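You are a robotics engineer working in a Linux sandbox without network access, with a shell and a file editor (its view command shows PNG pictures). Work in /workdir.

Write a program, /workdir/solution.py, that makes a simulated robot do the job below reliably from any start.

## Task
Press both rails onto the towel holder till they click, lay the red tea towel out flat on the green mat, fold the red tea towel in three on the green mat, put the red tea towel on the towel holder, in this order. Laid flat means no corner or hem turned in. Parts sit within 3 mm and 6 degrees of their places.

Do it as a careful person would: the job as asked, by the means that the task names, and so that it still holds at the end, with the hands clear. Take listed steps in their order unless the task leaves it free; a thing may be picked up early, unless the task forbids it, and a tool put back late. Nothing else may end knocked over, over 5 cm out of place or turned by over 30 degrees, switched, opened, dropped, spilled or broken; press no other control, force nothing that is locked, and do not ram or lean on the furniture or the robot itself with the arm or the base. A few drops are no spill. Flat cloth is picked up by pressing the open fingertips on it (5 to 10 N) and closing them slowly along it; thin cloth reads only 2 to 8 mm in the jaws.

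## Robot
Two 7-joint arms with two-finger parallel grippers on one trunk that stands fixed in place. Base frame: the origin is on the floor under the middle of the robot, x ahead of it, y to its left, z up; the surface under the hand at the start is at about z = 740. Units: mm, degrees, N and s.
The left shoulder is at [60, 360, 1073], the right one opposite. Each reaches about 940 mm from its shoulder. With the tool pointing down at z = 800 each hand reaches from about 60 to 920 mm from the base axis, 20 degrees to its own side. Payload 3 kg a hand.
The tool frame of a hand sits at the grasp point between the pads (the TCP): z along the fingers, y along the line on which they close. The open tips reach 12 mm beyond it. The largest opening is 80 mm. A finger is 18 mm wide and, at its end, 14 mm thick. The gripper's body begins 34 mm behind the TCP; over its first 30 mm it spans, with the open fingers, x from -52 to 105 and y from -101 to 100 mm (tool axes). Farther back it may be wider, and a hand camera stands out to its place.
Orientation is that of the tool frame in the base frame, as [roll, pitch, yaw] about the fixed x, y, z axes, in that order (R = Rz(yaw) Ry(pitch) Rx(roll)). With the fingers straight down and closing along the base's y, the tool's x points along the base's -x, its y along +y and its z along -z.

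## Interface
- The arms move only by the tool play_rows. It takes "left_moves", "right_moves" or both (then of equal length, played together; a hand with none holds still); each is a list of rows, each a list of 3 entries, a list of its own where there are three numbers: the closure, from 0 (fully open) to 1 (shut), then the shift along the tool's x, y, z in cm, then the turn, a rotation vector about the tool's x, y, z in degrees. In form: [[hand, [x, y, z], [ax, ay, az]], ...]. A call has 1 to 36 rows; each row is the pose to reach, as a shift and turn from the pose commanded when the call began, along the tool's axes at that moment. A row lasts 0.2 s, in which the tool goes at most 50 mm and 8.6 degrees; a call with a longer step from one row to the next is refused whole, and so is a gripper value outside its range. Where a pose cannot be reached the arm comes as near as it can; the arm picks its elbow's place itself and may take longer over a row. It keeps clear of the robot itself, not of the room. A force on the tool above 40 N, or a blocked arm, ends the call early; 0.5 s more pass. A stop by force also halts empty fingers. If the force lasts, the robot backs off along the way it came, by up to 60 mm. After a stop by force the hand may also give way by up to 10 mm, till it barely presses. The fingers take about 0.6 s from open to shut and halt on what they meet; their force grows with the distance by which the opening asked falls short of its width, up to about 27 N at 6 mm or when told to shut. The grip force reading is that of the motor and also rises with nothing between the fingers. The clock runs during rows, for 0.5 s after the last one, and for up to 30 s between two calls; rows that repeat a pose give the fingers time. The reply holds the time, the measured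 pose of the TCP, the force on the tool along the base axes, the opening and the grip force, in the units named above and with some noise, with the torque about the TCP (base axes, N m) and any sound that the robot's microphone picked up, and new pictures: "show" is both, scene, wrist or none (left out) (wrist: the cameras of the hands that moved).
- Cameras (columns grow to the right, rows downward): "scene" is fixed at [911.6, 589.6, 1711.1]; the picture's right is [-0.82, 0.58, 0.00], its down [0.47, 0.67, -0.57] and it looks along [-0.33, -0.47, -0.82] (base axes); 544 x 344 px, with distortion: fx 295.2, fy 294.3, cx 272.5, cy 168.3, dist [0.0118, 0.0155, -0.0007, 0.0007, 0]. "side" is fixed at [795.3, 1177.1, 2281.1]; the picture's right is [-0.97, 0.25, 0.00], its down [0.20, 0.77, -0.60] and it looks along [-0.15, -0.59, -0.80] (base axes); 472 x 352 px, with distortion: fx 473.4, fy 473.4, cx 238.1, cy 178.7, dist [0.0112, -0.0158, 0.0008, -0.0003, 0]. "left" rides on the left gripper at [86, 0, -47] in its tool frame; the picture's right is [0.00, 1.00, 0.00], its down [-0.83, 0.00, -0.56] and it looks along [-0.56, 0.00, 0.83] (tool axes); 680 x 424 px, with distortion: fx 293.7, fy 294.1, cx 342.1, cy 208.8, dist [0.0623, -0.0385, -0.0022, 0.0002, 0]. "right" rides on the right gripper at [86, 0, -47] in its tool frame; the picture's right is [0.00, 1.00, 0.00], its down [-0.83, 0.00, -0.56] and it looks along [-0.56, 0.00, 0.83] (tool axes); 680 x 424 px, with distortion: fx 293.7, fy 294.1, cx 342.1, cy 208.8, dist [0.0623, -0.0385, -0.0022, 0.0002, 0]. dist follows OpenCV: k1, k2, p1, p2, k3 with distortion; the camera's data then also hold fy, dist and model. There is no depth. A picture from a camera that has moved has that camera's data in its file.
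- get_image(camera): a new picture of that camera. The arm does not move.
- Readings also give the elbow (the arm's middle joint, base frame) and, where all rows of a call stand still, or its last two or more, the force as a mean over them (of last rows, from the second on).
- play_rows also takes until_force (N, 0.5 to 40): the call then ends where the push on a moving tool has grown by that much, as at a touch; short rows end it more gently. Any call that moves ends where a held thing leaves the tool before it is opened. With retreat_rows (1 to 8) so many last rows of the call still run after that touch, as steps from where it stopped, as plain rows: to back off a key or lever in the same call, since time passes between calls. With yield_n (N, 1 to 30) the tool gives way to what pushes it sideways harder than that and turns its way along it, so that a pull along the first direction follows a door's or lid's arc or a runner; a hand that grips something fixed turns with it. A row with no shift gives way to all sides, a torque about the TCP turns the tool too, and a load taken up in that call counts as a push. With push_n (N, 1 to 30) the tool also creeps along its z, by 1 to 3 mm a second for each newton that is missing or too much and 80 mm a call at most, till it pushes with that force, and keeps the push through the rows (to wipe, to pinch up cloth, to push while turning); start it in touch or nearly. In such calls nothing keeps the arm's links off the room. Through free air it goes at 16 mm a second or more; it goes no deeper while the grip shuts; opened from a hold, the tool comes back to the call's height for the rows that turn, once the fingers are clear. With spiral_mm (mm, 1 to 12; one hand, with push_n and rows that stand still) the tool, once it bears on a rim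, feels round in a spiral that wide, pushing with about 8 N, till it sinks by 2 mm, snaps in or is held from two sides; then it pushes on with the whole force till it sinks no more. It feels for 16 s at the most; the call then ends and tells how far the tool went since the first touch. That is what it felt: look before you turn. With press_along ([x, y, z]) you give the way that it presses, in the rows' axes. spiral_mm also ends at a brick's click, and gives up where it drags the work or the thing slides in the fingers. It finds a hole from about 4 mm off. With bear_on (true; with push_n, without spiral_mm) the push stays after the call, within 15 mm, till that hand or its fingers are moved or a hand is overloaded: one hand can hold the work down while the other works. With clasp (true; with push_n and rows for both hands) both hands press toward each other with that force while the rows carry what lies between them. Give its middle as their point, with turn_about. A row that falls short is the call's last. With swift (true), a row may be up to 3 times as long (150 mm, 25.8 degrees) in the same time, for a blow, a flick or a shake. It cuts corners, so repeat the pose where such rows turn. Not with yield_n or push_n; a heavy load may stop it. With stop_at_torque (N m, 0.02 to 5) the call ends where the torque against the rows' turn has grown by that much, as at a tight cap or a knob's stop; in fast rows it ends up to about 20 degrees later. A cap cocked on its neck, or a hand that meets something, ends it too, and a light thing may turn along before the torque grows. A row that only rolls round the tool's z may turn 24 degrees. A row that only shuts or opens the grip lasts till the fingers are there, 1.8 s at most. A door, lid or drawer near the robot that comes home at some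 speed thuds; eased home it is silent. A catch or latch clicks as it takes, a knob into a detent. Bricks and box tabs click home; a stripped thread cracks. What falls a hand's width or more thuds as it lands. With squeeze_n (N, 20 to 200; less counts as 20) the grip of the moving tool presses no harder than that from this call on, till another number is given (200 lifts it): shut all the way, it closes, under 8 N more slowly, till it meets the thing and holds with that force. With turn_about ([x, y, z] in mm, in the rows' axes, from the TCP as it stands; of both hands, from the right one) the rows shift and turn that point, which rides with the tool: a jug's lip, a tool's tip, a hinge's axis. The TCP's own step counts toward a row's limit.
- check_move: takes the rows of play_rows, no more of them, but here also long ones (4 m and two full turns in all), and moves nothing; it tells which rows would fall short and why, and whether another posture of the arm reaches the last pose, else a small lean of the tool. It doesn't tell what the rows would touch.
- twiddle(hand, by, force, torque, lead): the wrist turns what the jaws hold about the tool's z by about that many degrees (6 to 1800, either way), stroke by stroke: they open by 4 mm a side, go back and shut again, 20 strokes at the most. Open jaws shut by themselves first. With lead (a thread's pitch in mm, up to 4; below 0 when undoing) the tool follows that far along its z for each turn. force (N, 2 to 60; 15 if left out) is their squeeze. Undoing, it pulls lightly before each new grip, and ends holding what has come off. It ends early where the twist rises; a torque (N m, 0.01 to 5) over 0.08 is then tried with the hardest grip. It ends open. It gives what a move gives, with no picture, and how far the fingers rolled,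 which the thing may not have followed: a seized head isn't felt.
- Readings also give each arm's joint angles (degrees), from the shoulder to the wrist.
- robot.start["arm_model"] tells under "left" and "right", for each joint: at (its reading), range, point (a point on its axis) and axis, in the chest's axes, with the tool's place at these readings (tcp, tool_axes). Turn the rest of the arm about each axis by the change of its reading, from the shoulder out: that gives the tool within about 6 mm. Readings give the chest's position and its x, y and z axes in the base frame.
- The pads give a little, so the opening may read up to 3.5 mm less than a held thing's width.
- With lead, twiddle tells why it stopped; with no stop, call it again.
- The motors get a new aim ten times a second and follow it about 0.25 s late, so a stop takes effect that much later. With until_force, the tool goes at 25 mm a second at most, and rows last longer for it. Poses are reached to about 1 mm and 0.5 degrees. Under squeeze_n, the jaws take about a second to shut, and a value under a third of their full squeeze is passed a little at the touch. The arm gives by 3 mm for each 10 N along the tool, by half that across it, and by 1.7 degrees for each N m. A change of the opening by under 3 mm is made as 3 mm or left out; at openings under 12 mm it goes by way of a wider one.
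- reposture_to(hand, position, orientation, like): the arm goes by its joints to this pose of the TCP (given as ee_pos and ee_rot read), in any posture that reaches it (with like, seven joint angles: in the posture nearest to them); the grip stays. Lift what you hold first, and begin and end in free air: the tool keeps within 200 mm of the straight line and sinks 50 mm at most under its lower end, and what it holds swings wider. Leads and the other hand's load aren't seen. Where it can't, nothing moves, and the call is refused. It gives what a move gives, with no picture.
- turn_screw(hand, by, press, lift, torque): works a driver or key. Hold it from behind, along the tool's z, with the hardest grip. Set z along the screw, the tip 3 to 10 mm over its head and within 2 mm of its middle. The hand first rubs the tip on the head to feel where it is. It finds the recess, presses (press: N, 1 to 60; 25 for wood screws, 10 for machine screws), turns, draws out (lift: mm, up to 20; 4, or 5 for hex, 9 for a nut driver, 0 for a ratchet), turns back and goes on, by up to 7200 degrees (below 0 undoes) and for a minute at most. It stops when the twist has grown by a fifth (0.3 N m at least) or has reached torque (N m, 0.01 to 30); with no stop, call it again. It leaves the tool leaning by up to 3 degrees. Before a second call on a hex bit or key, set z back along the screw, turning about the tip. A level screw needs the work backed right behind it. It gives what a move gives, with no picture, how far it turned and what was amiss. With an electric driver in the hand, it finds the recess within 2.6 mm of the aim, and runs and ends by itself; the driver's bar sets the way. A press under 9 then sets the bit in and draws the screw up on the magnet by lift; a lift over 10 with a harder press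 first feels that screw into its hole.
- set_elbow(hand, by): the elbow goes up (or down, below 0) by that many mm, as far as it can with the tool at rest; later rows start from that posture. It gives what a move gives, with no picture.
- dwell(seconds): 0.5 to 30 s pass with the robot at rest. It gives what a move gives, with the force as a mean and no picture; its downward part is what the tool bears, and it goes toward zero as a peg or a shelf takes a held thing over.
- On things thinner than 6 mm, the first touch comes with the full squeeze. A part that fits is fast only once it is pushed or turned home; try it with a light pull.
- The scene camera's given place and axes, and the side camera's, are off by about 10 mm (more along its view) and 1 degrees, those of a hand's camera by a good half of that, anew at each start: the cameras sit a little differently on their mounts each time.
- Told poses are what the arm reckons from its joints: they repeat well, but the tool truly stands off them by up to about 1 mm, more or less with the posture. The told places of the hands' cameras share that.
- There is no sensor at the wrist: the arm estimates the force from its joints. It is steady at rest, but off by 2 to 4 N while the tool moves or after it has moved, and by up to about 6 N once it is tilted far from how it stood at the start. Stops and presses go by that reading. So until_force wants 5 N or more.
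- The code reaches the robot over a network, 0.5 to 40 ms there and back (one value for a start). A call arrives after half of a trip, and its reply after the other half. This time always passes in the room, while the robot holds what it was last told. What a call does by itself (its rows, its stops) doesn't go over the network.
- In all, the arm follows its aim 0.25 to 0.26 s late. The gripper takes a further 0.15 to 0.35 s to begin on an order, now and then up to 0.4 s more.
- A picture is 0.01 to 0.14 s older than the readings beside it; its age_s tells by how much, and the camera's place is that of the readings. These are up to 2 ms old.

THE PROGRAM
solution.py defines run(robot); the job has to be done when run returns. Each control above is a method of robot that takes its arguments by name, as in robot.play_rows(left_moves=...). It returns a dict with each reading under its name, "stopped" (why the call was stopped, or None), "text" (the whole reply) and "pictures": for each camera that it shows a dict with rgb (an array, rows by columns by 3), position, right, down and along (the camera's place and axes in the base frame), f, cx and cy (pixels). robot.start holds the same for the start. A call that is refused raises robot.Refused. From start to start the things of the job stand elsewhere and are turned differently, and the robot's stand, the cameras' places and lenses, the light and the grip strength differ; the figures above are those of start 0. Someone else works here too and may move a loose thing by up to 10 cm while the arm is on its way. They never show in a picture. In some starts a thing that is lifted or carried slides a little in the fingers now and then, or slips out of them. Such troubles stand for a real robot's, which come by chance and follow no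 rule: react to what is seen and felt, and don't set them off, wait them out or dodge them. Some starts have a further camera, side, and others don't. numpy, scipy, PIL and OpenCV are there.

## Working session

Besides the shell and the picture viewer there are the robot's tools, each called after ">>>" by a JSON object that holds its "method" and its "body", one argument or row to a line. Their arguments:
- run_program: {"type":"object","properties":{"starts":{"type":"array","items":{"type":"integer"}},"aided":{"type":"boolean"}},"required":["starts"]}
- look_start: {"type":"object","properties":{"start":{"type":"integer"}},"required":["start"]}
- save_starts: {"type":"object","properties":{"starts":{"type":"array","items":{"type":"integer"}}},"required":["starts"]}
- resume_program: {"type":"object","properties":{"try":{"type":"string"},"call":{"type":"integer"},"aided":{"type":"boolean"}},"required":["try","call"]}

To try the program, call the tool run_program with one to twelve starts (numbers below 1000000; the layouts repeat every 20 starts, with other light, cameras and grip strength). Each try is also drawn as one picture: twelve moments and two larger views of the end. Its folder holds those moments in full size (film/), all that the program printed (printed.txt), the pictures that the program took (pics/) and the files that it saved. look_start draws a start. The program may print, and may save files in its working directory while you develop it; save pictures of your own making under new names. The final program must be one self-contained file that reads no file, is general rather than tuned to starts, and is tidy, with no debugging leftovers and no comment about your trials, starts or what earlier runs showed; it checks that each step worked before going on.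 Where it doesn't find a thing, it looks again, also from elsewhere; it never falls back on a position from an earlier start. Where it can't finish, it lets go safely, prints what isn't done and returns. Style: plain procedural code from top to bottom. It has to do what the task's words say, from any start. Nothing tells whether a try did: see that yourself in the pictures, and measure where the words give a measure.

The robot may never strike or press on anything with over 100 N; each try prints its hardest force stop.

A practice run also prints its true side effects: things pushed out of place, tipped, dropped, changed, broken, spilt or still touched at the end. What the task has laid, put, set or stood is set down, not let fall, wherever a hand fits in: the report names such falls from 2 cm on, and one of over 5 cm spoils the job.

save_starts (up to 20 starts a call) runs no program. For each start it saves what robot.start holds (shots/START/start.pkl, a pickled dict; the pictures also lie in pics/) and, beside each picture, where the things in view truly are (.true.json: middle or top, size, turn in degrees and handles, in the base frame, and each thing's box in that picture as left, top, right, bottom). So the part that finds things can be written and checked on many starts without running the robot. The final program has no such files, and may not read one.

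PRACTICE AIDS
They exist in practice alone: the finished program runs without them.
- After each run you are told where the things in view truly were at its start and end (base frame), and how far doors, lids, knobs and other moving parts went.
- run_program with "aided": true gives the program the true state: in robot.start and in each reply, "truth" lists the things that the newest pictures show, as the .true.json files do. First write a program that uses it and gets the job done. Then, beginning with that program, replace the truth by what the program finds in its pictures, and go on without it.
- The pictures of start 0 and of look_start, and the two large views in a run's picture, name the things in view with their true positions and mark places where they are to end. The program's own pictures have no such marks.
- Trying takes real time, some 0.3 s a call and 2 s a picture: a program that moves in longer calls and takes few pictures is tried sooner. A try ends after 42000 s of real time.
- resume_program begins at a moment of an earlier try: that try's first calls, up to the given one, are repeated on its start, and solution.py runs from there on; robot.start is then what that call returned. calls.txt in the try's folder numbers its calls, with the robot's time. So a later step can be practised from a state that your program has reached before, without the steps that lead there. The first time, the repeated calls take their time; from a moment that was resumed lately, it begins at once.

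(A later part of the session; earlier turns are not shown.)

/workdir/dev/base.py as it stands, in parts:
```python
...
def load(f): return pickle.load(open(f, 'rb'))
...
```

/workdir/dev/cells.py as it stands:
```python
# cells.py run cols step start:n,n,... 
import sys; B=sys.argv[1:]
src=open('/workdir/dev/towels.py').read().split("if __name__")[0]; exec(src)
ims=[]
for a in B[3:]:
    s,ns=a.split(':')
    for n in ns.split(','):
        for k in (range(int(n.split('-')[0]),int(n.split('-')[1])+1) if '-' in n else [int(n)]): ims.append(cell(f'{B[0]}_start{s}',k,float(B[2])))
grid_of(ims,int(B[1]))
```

```bash
cd /workdir; for s in 101 103 107 109 115 118; do echo == $s; grep -n -B3 "stopped" runs/055_start$s/log.txt | grep -v until_force | awk '/stopped/{print p3; print p2; print p1; print; print "--"} {p3=p2;p2=p1;p1=$0}' | cut -c1-290; done
```

```text
== 101
227- 391.5 2658   < lies_flat True w 14.1 13.7
228- 391.5 2658   > fold_towel ({xy:[637.5, 38.1] opened:0.93 cut_off:False} 0)
229- 391.5 2658     > pinch ({right:([509.8, 104.5] 3.1) left:([752.8, 118.0] -176.9)})
230: 404.3 2754       ! call 180 {'push_n': 8} r [508.4, 105.2, 756.5] F[0.3, -0.5, 0.2] w10.3 l [755.0, 117.9, 755.8] F[-1.1, -1.5, 1.2] w12.2 miss 3 stopped in row 8 (right hand): the held thing left the tool; the commanded pose is now the []
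--
== 103
24-  32.4  110     > take_bar (right {xy:[456.0, -209.0] z:790.3 yaw:173.6 feet:[0.1, 1.0] support:1.03} 0 -6.4 787.0)
25-  36.0  119       photo v10 right call 25 0.22 [[396, 440, 741], [440, 369, 763], [303, 479, 786], [434, 582, 741]]
26-  40.5  130     < take_bar True w 14.5 18.0
27:  41.8  134     ! call 29 {} r [460.2, -165.9, 822.8] F[-0.6, -2.1, -0.3] w0.0 miss 20 stopped in row 5 (right hand): the held thing left the tool; the commanded pose is now the []
--
== 107
117- 190.8 1357   > choose_hem (-0.00)
118- 190.8 1358   < choose_hem ({left:([434.2, -5.2] 2.0) right:([780.7, -9.7] -177.2)} 450.0 -1.00) w 13.7 14.5
119- 190.8 1358   > pinch ({left:([434.2, -5.2] 2.0) right:([780.7, -9.7] -177.2)} 56)
120: 207.7 1501     ! call 93 {'push_n': 8} l [432.8, -7.1, 757.3] F[-1.5, 0.9, 0.5] w8.2 r [780.6, -8.6, 756.0] F[0.1, 0.8, 0.8] w9.4 miss 2 stopped in row 8 (left hand): the held thing left the tool; the commanded pose is now the  []
--
== 109
165- 248.7 1871   > open_out ({xy:[501.4, 314.0] opened:0.30 cut_off:False} ())
166- 248.7 1871     > grip_tip (left {xy:[501.4, 314.0] opened:0.30 cut_off:False} [402.4, 228.0])
167- 248.7 1871       > pinch ({left:([437.6, 255.1] -50.7)})
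168: 257.2 1932         ! call 123 {'push_n': 8} l [439.2, 254.1, 756.1] F[-0.5, -0.8, 2.2] w3.1 miss 1 stopped in row 9 (left hand): the force on the tool passed its limit at 56 N (the readings []
--
== 115
24-  31.7   97     > take_bar (right {xy:[451.6, -379.7] z:791.1 yaw:176.3 feet:[0.1, 1.0] support:1.06} 0 -3.7 787.0)
25-  35.3  106       photo v11 right call 26 0.24 [[423, 397, 741], [475, 323, 742], [290, 449, 741], [420, 535, 741]]
26-  39.2  117     < take_bar True w 13.7 18.1
27:  40.6  121     ! call 30 {} r [455.0, -320.1, 822.2] F[-3.0, 0.6, 1.2] w0.0 miss 3 stopped in row 5 (right hand): the held thing left the tool; the commanded pose is now the []
--
== 118
15-  16.3   49       photo v08 right call 13 0.23 [[337, 285, 741], [379, 213, 784], [225, 312, 743], [327, 470, 745]]
16-  20.2   60     < take_bar True w 13.6 18.0
18-  25.9   83     ! call 19 {'push_n': 22} r [359.3, -332.1, 800.5] F[-6.7, -3.2, 23.6] w18.0 miss 0  []
20:  29.0   94     ! call 22 {'push_n': 22} r [358.1, -331.5, 800.4] F[0.0, -0.2, 0.3] w18.0 miss 1 stopped in row 2 (right hand): the force on the tool passed its limit at 47 N (the reading []
--
192- 347.0 2457   > hem_to_draw ([419.4, -54.2] 1.00)
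193- 347.0 2457   < hem_to_draw ({left:([285.7, 102.1] 15.2) right:([369.0, -204.7] 15.2)} {left:[18.2, 8.4] right:[-98.8, -7.0]}) w 13.6 14.4
194- 347.0 2457   > draw_hem ({left:([285.7, 102.1] 15.2) right:([369.0, -204.7] 15.2)} {left:[18.2, 8.4] right:[-98.8, -7.0]})
195: 354.5 2499     ! call 152 {'push_n': 7} l [296.9, 106.2, 756.2] F[-1.0, -1.5, 1.2] w59.6 r [321.5, -206.9, 757.0] F[-1.9, 0.0, 0.3] w59.6 miss 46 stopped in row 12 (left hand): the force on the tool passed its limit at 54 N (the reading []
--
229- 419.1 3049     < lies_folded True w 13.6 15.2
230- 419.1 3049     > carry_stack ({xy:[490.0, 23.3] opened:0.33 cut_off:False})
231- 419.1 3049       > scoop ([489.2, 124.5] [-0.0, 1.0] 0.68)
232: 426.6 3098         ! call 176 {'push_n': 10} r [490.6, 126.1, 755.0] F[-0.5, -1.6, 2.2] w18.8 miss 3 stopped in row 9 (right hand): the held thing left the tool; the commanded pose is now the []
--
```

```bash
cd /workdir; python3 dev/cells.py 055 8 3.2 115:17,18,20,21,23,24,26,27,29,30,32,33,44,45,46,47 109:29,30,31,32,33,35,37,39,41,42,43,44,45,46,48,50
```

```text
(no output)
```

View /tmp/a.png

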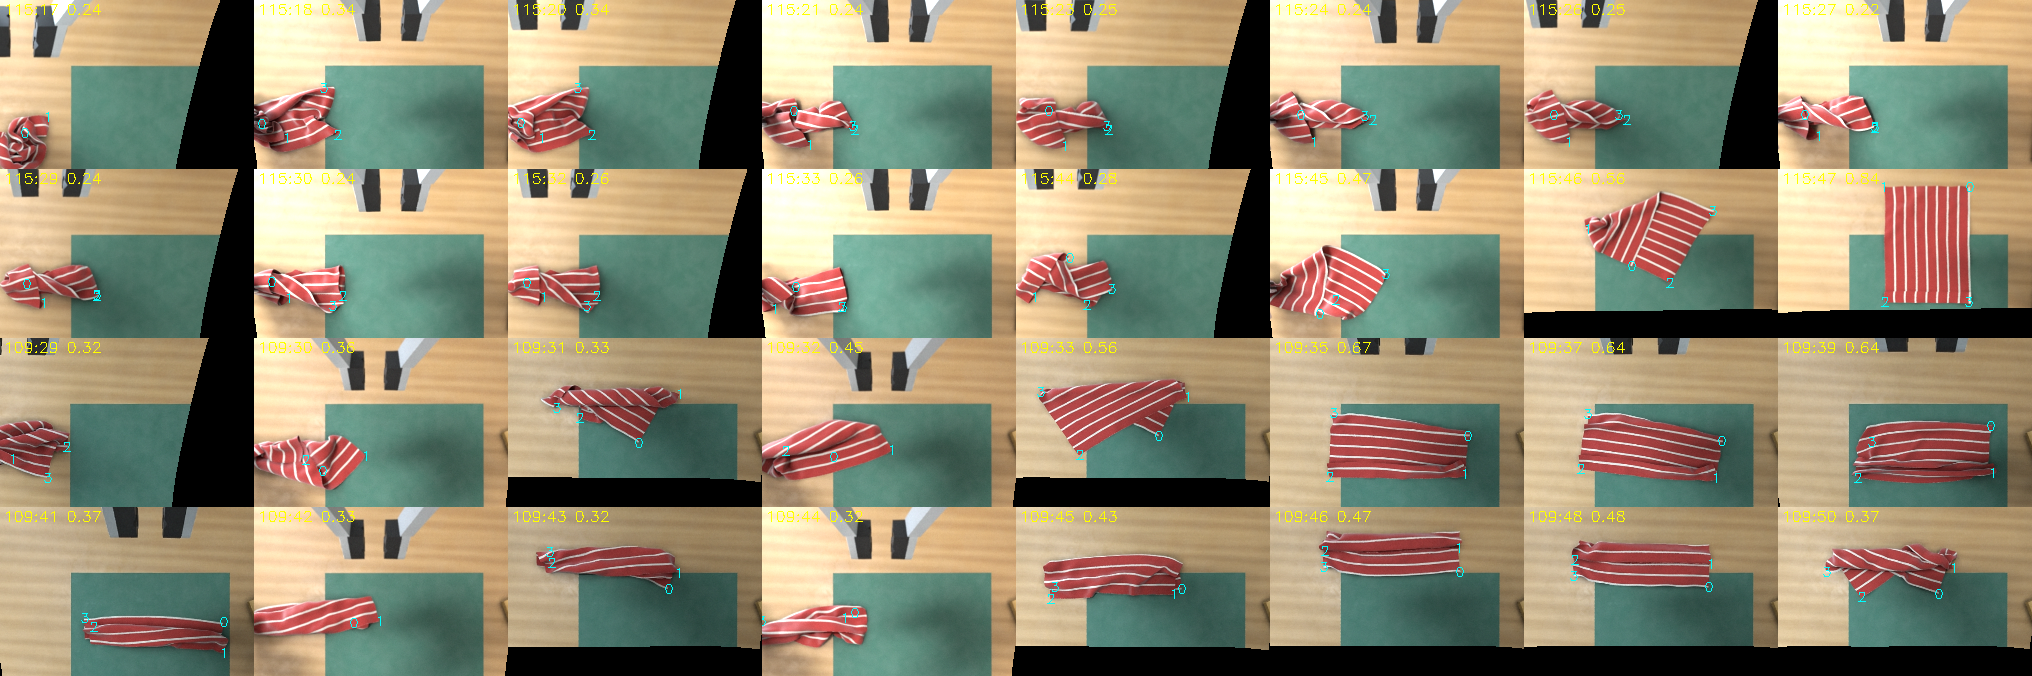

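```bash
cd /workdir; awk '/photo v35/{c=1} c' runs/055_start109/log.txt | grep -v "lies_flat\|> hem_to_draw\|> choose_hem\|look_at_towel" | cut -c1-250 | head -75; python3 dev/cells.py 055 4 1.6 109:35,37,39,41,45,46,47,48
```

```text
 379.7 3177     photo v35 left call 175 0.67 [[534, -256, 741], [414, -247, 759], [403, 185, 741], [608, 175, 744]]
 379.7 3177   < hem_to_draw None w 14.0 13.7
 379.7 3177   < choose_hem ({left:([560.6, 156.1] -80.2) right:([508.1, -244.4] 83.1)} 450.0 1.00) w 14.0 13.7
 379.7 3177   > pinch ({left:([560.6, 156.1] -80.2) right:([508.1, -244.4] 83.1)} 56)
 398.2 3342     ! call 178 {'push_n': 8} l [561.8, 155.3, 753.8] F[-1.4, -2.1, 7.8] w3.1 r [509.4, -244.8, 754.8] F[1.3, 0.1, 8.0] w0.8 miss 3  []
 399.1 3354   < pinch False w 3.1 0.8
 405.0 3382     photo v36 left call 183 0.64 [[518, -256, 741], [400, -235, 758], [430, 197, 741], [605, 173, 742]]
 406.2 3387     photo v37 left call 185 0.64 [[518, -256, 741], [400, -235, 758], [430, 197, 741], [605, 173, 742]]
 406.2 3387   < hem_to_draw None w 14.0 14.0
 406.2 3387   < choose_hem ({left:([470.6, 181.6] -97.8) right:([433.1, -229.4] 81.2)} 450.0 -1.00) w 14.0 14.0
 406.2 3387   > pinch ({left:([470.6, 181.6] -97.8) right:([433.1, -229.4] 81.2)} 56)
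 424.8 3624     ! call 188 {'push_n': 8} l [470.3, 180.0, 754.7] F[0.1, -1.0, 7.1] w4.7 r [433.8, -228.5, 757.1] F[1.7, 0.4, 8.0] w5.5 miss 2  []
 425.7 3637   < pinch True w 4.7 4.7
 425.7 3637   > lay_flat (450.0 -1.00 -103.4)
 425.7 3637     > hang_and_lay ({left:-90 right:90} 217.0 280 [435.0, -103.4] -1.00 ((-30 59) (-56 26) (-60 19) (0 19)))
 425.7 3637       > hang ({left:-90 right:90} [710.0, -103.4] 1020.0 217.0)
 430.2 3681       < hang 216.5 w 4.7 4.7
 435.2 3749     < hang_and_lay True w 4.7 4.7
 435.2 3749   < lay_flat None w 4.7 4.7
 442.2 3795     photo v38 left call 197 0.64 [[567, -303, 742], [418, -309, 741], [402, 122, 741], [517, 79, 741]]
 443.4 3801     photo v39 left call 199 0.64 [[567, -303, 742], [418, -309, 741], [402, 122, 741], [517, 79, 741]]
 443.4 3801   < hem_to_draw None w 14.4 13.7
 443.4 3801   < choose_hem ({left:([446.6, 117.1] -98.9) right:([451.1, -289.4] 92.1)} 450.0 -1.00) w 14.4 13.7
 443.4 3801   > pinch ({left:([446.6, 117.1] -98.9) right:([451.1, -289.4] 92.1)} 56)
 457.2 3909     ! call 202 {'push_n': 8} l [448.4, 115.4, 755.8] F[-0.8, -2.0, 7.8] w4.3 r [451.4, -286.8, 755.7] F[-0.1, 1.5, 7.4] w4.3 miss 2  []
 458.6 3923   < pinch True w 3.1 4.3
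 458.6 3923   > lay_flat (450.0 -1.00 -103.4)
 458.6 3923     > hang_and_lay ({left:-90 right:90} 217.0 280 [435.0, -103.4] -1.00 ((-30 59) (-56 26) (-60 19) (0 19)))
 458.6 3923       > hang ({left:-90 right:90} [710.0, -103.4] 1020.0 217.0)
 463.1 3973       < hang 216.6 w 3.1 4.3
 468.1 4030     < hang_and_lay True w 3.1 4.3
 468.1 4030   < lay_flat None w 3.1 4.3
 474.1 4064     ! unroll right True [55.6, 7.4, -45.2, 155.8, -34.2, 26.7, -47.9] [-3.2, -10.6, 1.8, 134.2, -0.1, 81.5, -1.2]
 477.6 4076     photo v40 left call 213 0.37 [[479, -338, 741], [382, -338, 744], [463, 76, 741], [492, 107, 742]]
 478.8 4083     photo v41 left call 215 0.37 [[479, -338, 741], [382, -338, 744], [463, 76, 741], [492, 107, 742]]
 478.8 4084   < hem_to_draw None w 13.7 14.0
 478.8 4084   > open_out ({xy:[448.3, -120.8] opened:0.33 cut_off:False} ())
 478.8 4084     > grip_tip (left {xy:[448.3, -120.8] opened:0.33 cut_off:False} [487.7, 106.7])
 478.8 4084       > pinch ({left:([452.6, 87.1] -75.6)})
 491.7 4189         ! call 218 {'push_n': 8} l [453.1, 86.3, 755.4] F[0.4, -0.6, 8.3] w6.6 miss 1  []
 492.7 4199       < pinch True w 6.2 14.0
 492.7 4199     < grip_tip True w 6.2 14.0
 492.7 4199     > hang_and_trail (left)
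 500.3 4285     < hang_and_trail [470.0, -111.7] w 5.9 14.0
 503.2 4322     photo v42 right call 223 0.33 [[476, 57, 741], [484, -24, 744], [502, 392, 743], [491, 398, 742]]
 503.2 4322     > grip_tip (right {xy:[495.2, 186.3] opened:0.30 cut_off:False} [486.4, -20.9])
 503.2 4322       > pinch ({right:([502.1, 10.6] 68.5)})
 511.6 4435         ! call 226 {'push_n': 8} r [502.5, 11.7, 756.2] F[-0.8, 0.7, 8.3] w11.3 miss 1  []
 512.5 4454       < pinch True w 5.9 3.9
 512.5 4454     < grip_tip True w 5.9 3.9
 512.5 4454     > hang_and_lay ({left:-74.7 right:63.8} 240 300 [665.0, 50.0] 1 ((0 50) (0 17)))
 512.5 4454       > hang ({left:-74.7 right:63.8} [370.0, 50.0] 1040.0 240)
 517.1 4523         ! call 229 {'until_force': 5} l [369.9, 259.6, 1039.6] F[-0.2, -4.0, -1.1] w5.9 r [369.5, -159.1, 1039.8] F[1.9, 2.5, 0.5] w3.9 miss 31 stopped in row 5 (right hand): the force on the tool changed by as much as was asked; the  []
 517.1 4523       < hang 206.4 w 5.9 3.9
 521.3 4583     < hang_and_lay True w 5.5 3.9
 521.3 4583   < open_out None w 5.5 3.9
 526.9 4623     photo v43 left call 235 0.32 [[587, -137, 741], [638, -168, 760], [670, 237, 741], [705, 243, 741]]
 526.9 4623   < hem_to_draw None w 14.0 14.0
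 526.9 4623   < choose_hem None w 14.0 14.0
 526.9 4623   > open_out ({xy:[671.0, 42.1] opened:0.29 cut_off:False} ())
 526.9 4623     > grip_tip (left {xy:[671.0, 42.1] opened:0.29 cut_off:False} [700.8, 285.1])
 526.9 4623       > pinch ({left:([692.6, 246.1] -6.7)})
 534.6 4691         ! call 238 {'push_n': 8} l [694.4, 245.1, 759.7] F[-2.9, -1.9, 12.4] w5.9 miss 4  []
 536.1 4708       < pinch True w 3.1 14.0
 536.1 4708     < grip_tip True w 3.1 14.0
 536.1 4708     > hang_and_trail (left)
 544.4 4816     < hang_and_trail [470.0, -111.7] w 3.1 14.0
 547.2 4859     photo v44 right call 243 0.32 [[509, 82, 741], [492, 112, 741], [422, 439, 741], [483, 383, 743]]
 547.2 4859     > grip_tip (right {xy:[462.8, 218.0] opened:0.28 cut_off:True} [457.3, 42.1])
 547.2 4859       > pinch ({right:([454.1, 58.6] 75.3)})
 555.7 4991         ! call 246 {'push_n': 8} r [454.3, 60.1, 754.7] F[-0.9, 0.8, 8.3] w2.7 miss 2  []
 556.6 5003       < pinch True w 3.1 2.7
 556.6 5003     < grip_tip True w 3.1 2.7
 556.6 5003     > hang_and_lay ({left:-67.2 right:78.2} 240 300 [665.0, 50.0] 1 ((0 50) (0 17)))
 556.6 5003       > hang ({left:-67.2 right:78.2} [370.0, 50.0] 1040.0 240)
```

View /tmp/a.png

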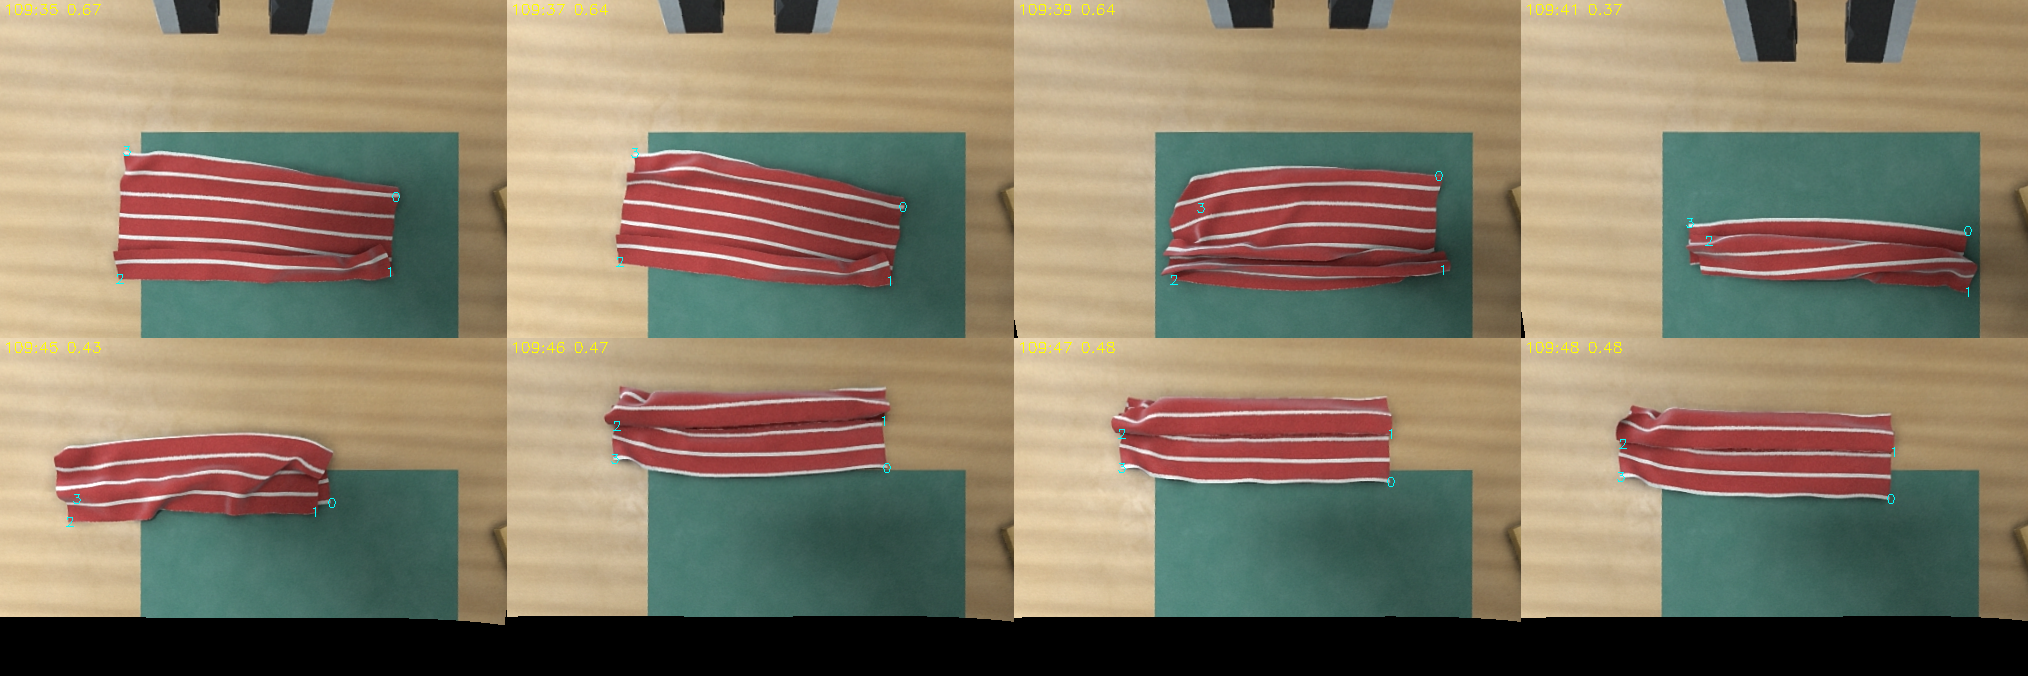

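```bash
cd /workdir; awk '/photo v45/{c=1} c' runs/055_start109/log.txt | grep -v "lies_flat\|> hem_to_draw\|> choose_hem\|look_at_towel" | cut -c1-250 | head -40; grep -h -B2 "< pinch False" runs/05[45]*/log.txt | grep "push_n" | cut -c1-220; grep -h -c "< pinch True" runs/05[45]*/log.txt | paste -sd+ | bc
```

```text
 572.4 5161     photo v45 left call 255 0.43 [[586, -154, 741], [571, -126, 755], [555, 265, 744], [591, 255, 741]]
 572.4 5161   < hem_to_draw None w 14.0 14.4
 572.4 5161   < choose_hem ({left:([629.6, 265.6] -73.3) right:([637.1, -124.4] 63.3)} 450.0 1.00) w 14.0 14.4
 572.4 5161   > pinch ({left:([629.6, 265.6] -73.3) right:([637.1, -124.4] 63.3)} 56)
 585.9 5312     ! call 258 {'push_n': 8} l [630.9, 265.2, 754.6] F[0.1, -1.1, 8.3] w2.7 r [637.7, -123.9, 756.6] F[-0.2, 1.5, 8.0] w3.1 miss 2  []
 586.8 5328   < pinch True w 2.3 3.1
 586.8 5328   > lay_flat (450.0 1.00 0)
 586.8 5328     > hang_and_lay ({left:-90 right:90} 217.0 280 [715.0, 0.0] 1.00 ((-30 59) (-56 26) (-60 19) (0 19)))
 586.8 5328       > hang ({left:-90 right:90} [440.0, 0.0] 1020.0 217.0)
 592.1 5399         ! call 261 {'until_force': 5} l [440.2, 213.3, 1019.8] F[1.5, -4.4, -0.3] w2.3 r [440.5, -213.1, 1020.3] F[1.9, 3.5, 2.0] w3.1 miss 4 stopped in row 5 (left hand): the force on the tool changed by as much as was asked; the c []
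 592.1 5399       < hang 210.2 w 2.3 3.1
 597.5 5471     < hang_and_lay True w 2.3 3.1
 597.5 5471   < lay_flat None w 2.3 3.1
 603.2 5519     photo v46 left call 267 0.47 [[641, -231, 746], [717, -225, 745], [708, 202, 745], [655, 205, 741]]
 603.2 5519   < hem_to_draw None w 14.0 14.0
 603.2 5519   < choose_hem ({left:([700.1, 193.6] -94.0) right:([686.6, -215.9] 94.3)} 450.0 -1.00) w 14.0 14.0
 603.2 5519   > pinch ({left:([700.1, 193.6] -94.0) right:([686.6, -215.9] 94.3)} 56)
 617.0 5666     ! call 270 {'push_n': 8} l [701.0, 193.1, 757.0] F[-1.0, -2.5, 8.0] w5.1 r [688.0, -214.8, 756.5] F[2.4, -0.3, 8.2] w0.0 miss 2  []
 618.4 5679   < pinch False w 2.0 0.0
 624.5 5719     photo v47 left call 275 0.48 [[619, -225, 744], [695, -226, 745], [695, 204, 744], [641, 204, 741]]
 624.5 5719   < hem_to_draw None w 13.7 13.7
 624.5 5719   < choose_hem ({left:([686.6, 184.6] -106.0) right:([664.1, -209.9] 90.0)} 450.0 -1.00) w 13.7 13.7
 624.5 5719   > pinch ({left:([686.6, 184.6] -106.0) right:([664.1, -209.9] 90.0)} 56)
 641.2 5912     ! call 278 {'push_n': 8} l [687.0, 183.0, 756.8] F[0.2, -2.3, 7.8] w6.2 r [665.6, -209.8, 756.4] F[3.1, 1.1, 8.4] w0.0 miss 1  []
 642.7 5932   < pinch False w 2.3 0.0
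 649.0 5971     photo v48 left call 283 0.48 [[591, -214, 743], [667, -219, 745], [680, 215, 745], [627, 217, 741]]
 649.0 5971   < hem_to_draw None w 14.0 13.7
 649.0 5971   > open_out ({xy:[666.0, -1.0] opened:0.44 cut_off:False} ())
 649.0 5971     > grip_tip (left {xy:[666.0, -1.0] opened:0.44 cut_off:False} [634.6, 218.9])
 649.0 5971       > pinch ({left:([646.1, 186.1] -44.0)})
 661.6 6082         ! call 286 {'push_n': 8} l [647.7, 185.5, 755.0] F[-1.2, 0.2, 8.5] w2.3 miss 3  []
 662.5 6092       < pinch True w 2.3 13.7
 662.5 6092     < grip_tip True w 2.3 13.7
 662.5 6092     > hang_and_trail (left)
 670.5 6185     < hang_and_trail [470.0, -111.7] w 2.3 13.7
 673.3 6210     photo v49 right call 291 0.39 [[399, 79, 749], [441, -2, 768], [502, 415, 754], [477, 432, 764]]
 673.3 6210     > grip_tip (right {xy:[490.6, 214.2] opened:0.36 cut_off:False} [487.3, -13.4])
 673.3 6210       > pinch ({right:([476.6, 18.1] 114.0)})
 682.9 6318         ! call 294 {'push_n': 8} r [476.7, 19.0, 755.0] F[0.7, -0.9, 8.2] w8.2 miss 1  []
 683.8 6330       < pinch True w 2.3 7.8
 448.4 4546         ! call 208 {'push_n': 8} l [470.0, 198.6, 756.5] F[0.5, 0.5, 7.2] w0.0 miss 1  []
 463.4 4637         ! call 216 {'push_n': 8} l [451.5, 180.2, 756.6] F[-0.8, 0.8, 8.9] w0.0 miss 1  []
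 170.2 1253     ! call 90 {'push_n': 8} l [703.7, 248.8, 757.3] F[0.0, -1.6, 8.8] w7.9 r [671.9, -139.7, 756.5] F[2.5, 0.7, 8.1] w0.0 miss 2  []
 190.4 1476     ! call 98 {'push_n': 8} l [717.2, 240.7, 758.7] F[-2.0, -0.5, 3.7] w21.2 r [671.8, -136.5, 757.3] F[-0.8, 0.9, 2.1] w23.0 miss 2 stopped in row 7 (left hand): the held thing left the tool; the commanded p
 196.3 1595     ! call 99 {'push_n': 8} l [717.7, 240.5, 758.5] F[-0.9, 0.7, 7.7] w7.9 r [674.2, -136.2, 756.7] F[0.2, 0.4, 8.1] w0.0 miss 2  []
 211.7 1713         ! call 107 {'push_n': 8} l [643.5, -128.4, 758.1] F[-0.6, 1.5, 9.1] w0.0 miss 1  []
 256.2 2429         ! call 123 {'push_n': 8} r [534.5, 156.5, 756.0] F[0.9, 0.5, 7.2] w4.0 miss 1  []
 295.5 3192         ! call 149 {'push_n': 8} l [415.2, -242.2, 816.0] F[-0.6, -0.1, -0.7] w0.0 miss 34  []
 242.1 2250         ! call 113 {'push_n': 8} l [526.5, 52.9, 756.9] F[-0.9, -0.1, 7.9] w0.0 miss 1  []
 442.1 4722         ! call 193 {'push_n': 8} l [457.8, 145.5, 755.5] F[-2.0, -2.0, 8.0] w0.0 miss 2  []
 398.2 3342     ! call 178 {'push_n': 8} l [561.8, 155.3, 753.8] F[-1.4, -2.1, 7.8] w3.1 r [509.4, -244.8, 754.8] F[1.3, 0.1, 8.0] w0.8 miss 3  []
 617.0 5666     ! call 270 {'push_n': 8} l [701.0, 193.1, 757.0] F[-1.0, -2.5, 8.0] w5.1 r [688.0, -214.8, 756.5] F[2.4, -0.3, 8.2] w0.0 miss 2  []
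 641.2 5912     ! call 278 {'push_n': 8} l [687.0, 183.0, 756.8] F[0.2, -2.3, 7.8] w6.2 r [665.6, -209.8, 756.4] F[3.1, 1.1, 8.4] w0.0 miss 1  []bash: bc: command not found
```

```bash
cd /workdir; python3 dev/cells.py 055 8 2.9 101:19,21,22,24,26,27,29,30,32,34 103:18,20,22,23,25,26,28,29 112:18,20,22,23,25,26,28,30,32,33,35 115:49,50,52,53,54,56,57,59,60,62,63
```

```text
(no output)
```

View /tmp/a.png

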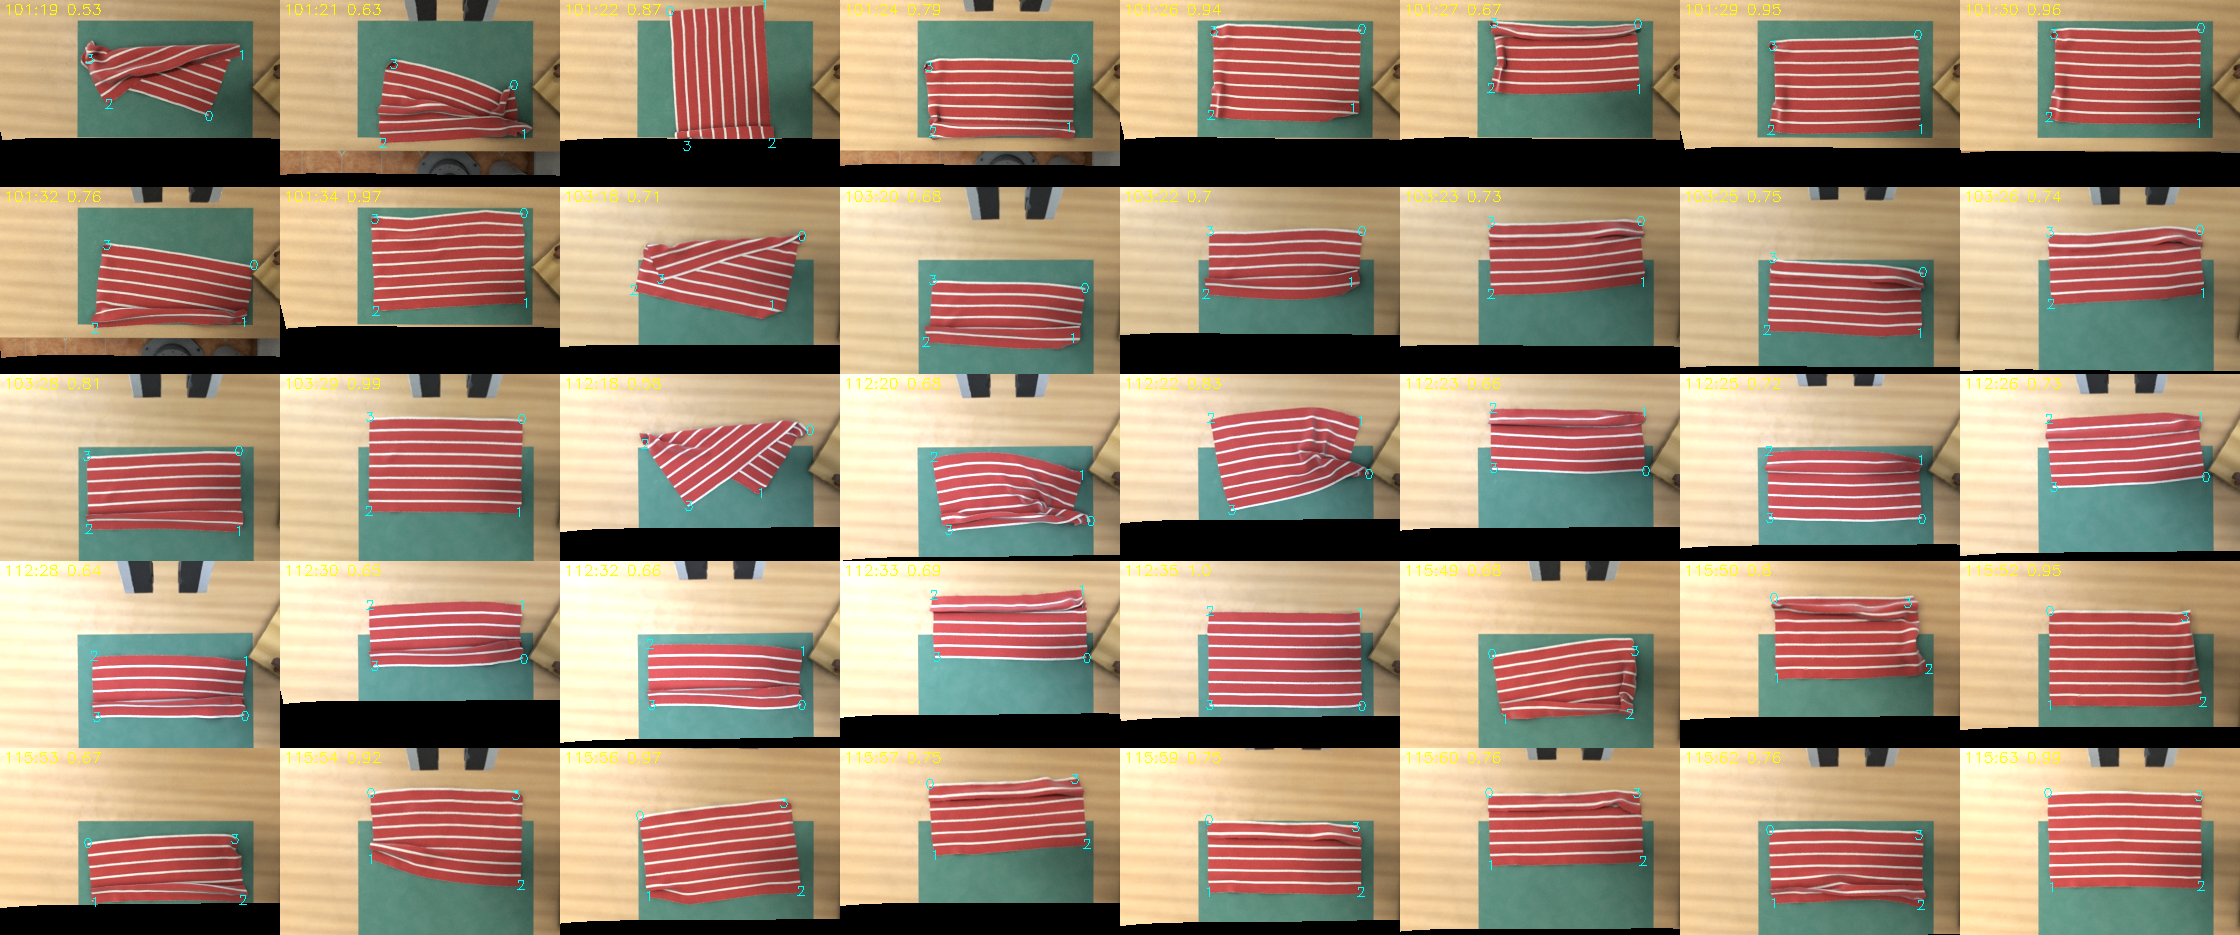

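```bash
cd /workdir; grep -E "^(119|12[0-5]) " runs/055_start109/joints.txt; echo; grep -E "^(149|15[0-4]) " runs/055_start118/joints.txt; echo; grep -E "^(1[7-9]|2[0-4]) " runs/055_start118/joints.txt; sed -n 14,24p runs/055_start118/log.txt | cut -c1-260; grep -E "^ *(22|123|152)\b" runs/055_start109/calls.txt runs/055_start118/calls.txt | cut -c1-400; python3 - <<'E'
import pickle,glob
s=pickle.load(open(glob.glob('/workdir/shots/*/start.pkl')[0],'rb'))
for j in s['arm_model']['left']['joints'] if 'joints' in s['arm_model']['left'] else s['arm_model']['left']: print(j)
E
```

```text
119 l [560, 326, 1131] yaw 0 tilt 23 q [14, 5, -11, 101, 2, 97, 2] elbow [168, 350, 1381] w 14.4
121 l [439, 253, 853] yaw -50 tilt 10 q [20, 3, -3, 152, -10, 34, -25] elbow [156, 330, 1384] w 56.2
122 l [439, 254, 757] yaw -50 tilt 10 q [24, 21, -7, 149, -10, 19, -24] elbow [238, 293, 1338] w 56.2
123 l [439, 254, 756] yaw -50 tilt 10 q [23, 21, -7, 149, -10, 19, -24] elbow [239, 293, 1338] w 3.1
124 l [439, 254, 755] yaw -50 tilt 10 q [23, 22, -7, 149, -10, 19, -24] elbow [240, 293, 1337] w 3.1
125 l [439, 254, 765] yaw -50 tilt 10 q [23, 20, -7, 149, -10, 20, -24] elbow [232, 296, 1343] w 3.1

150 l [288, 104, 853] yaw 15 tilt 14 q [60, -3, -14, 161, 23, 32, 40] elbow [108, 318, 1393] w 59.6
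150 r [374, -204, 853] yaw 15 tilt 24 q [9, 5, 16, 148, 3, 52, 7] elbow [160, -322, 1381] w 59.6
151 l [288, 103, 758] yaw 14 tilt 15 q [63, 18, -12, 154, 52, 22, 16] elbow [155, 211, 1348] w 59.6
151 r [374, -203, 759] yaw 15 tilt 25 q [10, 22, 14, 146, -2, 38, 10] elbow [244, -309, 1338] w 59.6
152 l [297, 106, 756] yaw 14 tilt 15 q [62, 19, -12, 153, 51, 23, 16] elbow [159, 210, 1346] w 59.6
152 r [322, -207, 757] yaw 15 tilt 24 q [11, 18, 15, 155, 0, 32, 11] elbow [226, -306, 1349] w 59.6
153 l [297, 106, 835] yaw 14 tilt 15 q [66, 1, -21, 159, 27, 30, 35] elbow [121, 295, 1387] w 59.6
153 r [322, -207, 836] yaw 15 tilt 24 q [9, 1, 19, 157, 7, 46, 7] elbow [139, -320, 1387] w 59.6
154 l [504, -22, 1134] yaw 0 tilt 22 q [57, 19, -25, 84, 20, 98, 31] elbow [184, 236, 1349] w 14.0
154 r [440, -370, 1029] yaw 0 tilt 25 q [-5, -10, 4, 134, 0, 82, -2] elbow [84, -357, 1399] w 14.0

17 r [359, -332, 822] yaw 60 tilt 0 q [12, -3, -7, 173, -2, 10, -54] elbow [124, -357, 1393] w 18.0
18 r [359, -332, 801] yaw 60 tilt 0 q [12, 3, -6, 172, 4, 4, -59] elbow [159, -347, 1384] w 18.0
19 r [359, -332, 800] yaw 60 tilt 0 q [12, 3, -5, 172, 6, 4, -60] elbow [160, -346, 1384] w 18.0
20 r [358, -331, 804] yaw 60 tilt 0 q [15, 2, -9, 173, 1, 5, -55] elbow [154, -348, 1386] w 18.0
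21 r [358, -331, 800] yaw 60 tilt 0 q [15, 3, -9, 172, 2, 4, -56] elbow [159, -346, 1384] w 18.0
22 r [358, -332, 800] yaw 60 tilt 0 q [15, 3, -8, 172, 2, 4, -56] elbow [159, -346, 1384] w 18.0
23 r [360, -333, 809] yaw 60 tilt 0 q [16, 1, -10, 172, -1, 7, -54] elbow [146, -352, 1388] w 18.0
24 r [361, -332, 792] yaw 60 tilt 0 q [13, 6, -5, 171, 6, 3, -60] elbow [173, -342, 1379] w 18.0
  12.7   40     > take_bar (right {xy:[416.0, -362.5] z:793.7 yaw:61.1 feet:[-0.9, 0.5] support:0.97} 0 61.1 787.0)
  16.3   49       photo v08 right call 13 0.23 [[337, 285, 741], [379, 213, 784], [225, 312, 743], [327, 470, 745]]
  20.2   60     < take_bar True w 13.6 18.0
  24.0   75     ! call 18 {'until_force': 6} r [359.3, -332.2, 800.9] F[0.2, -1.5, 0.0] w18.0 miss 32 stopped in row 8 (right hand): the force on the tool changed by as much as was asked; the  []
  25.9   83     ! call 19 {'push_n': 22} r [359.3, -332.1, 800.5] F[-6.7, -3.2, 23.6] w18.0 miss 0  []
  28.1   91     ! call 21 {'until_force': 6} r [357.7, -331.1, 800.5] F[0.6, -0.8, -0.6] w18.0 miss 32 stopped in row 3 (right hand): the force on the tool changed by as much as was asked; the  []
  29.0   94     ! call 22 {'push_n': 22} r [358.1, -331.5, 800.4] F[0.0, -0.2, 0.3] w18.0 miss 1 stopped in row 2 (right hand): the force on the tool passed its limit at 47 N (the reading []
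  31.9  107     ! call 24 {'until_force': 6} r [361.2, -332.2, 792.1] F[1.4, 0.4, -0.6] w18.0 miss 23 stopped in row 6 (right hand): the force on the tool changed by as much as was asked; the  []
  33.9  115     ! call 25 {'push_n': 22} r [360.9, -332.0, 786.2] F[-3.6, -1.4, 21.7] w18.0 miss 6  ['heard: snap']
  37.0  125   < mount_rail True w 13.6 44.0
  37.0  125   > look_at_holder ()
runs/055_start109/calls.txt:22 32.5 s play_rows
runs/055_start109/calls.txt:123 257.2 s play_rows
runs/055_start109/calls.txt:152 331.3 s play_rows
runs/055_start118/calls.txt:22 29.0 s play_rows
runs/055_start118/calls.txt:123 297.9 s play_rows
runs/055_start118/calls.txt:152 354.5 s play_rows
at
range
point
axis
slides
tcp
tool_axes
```

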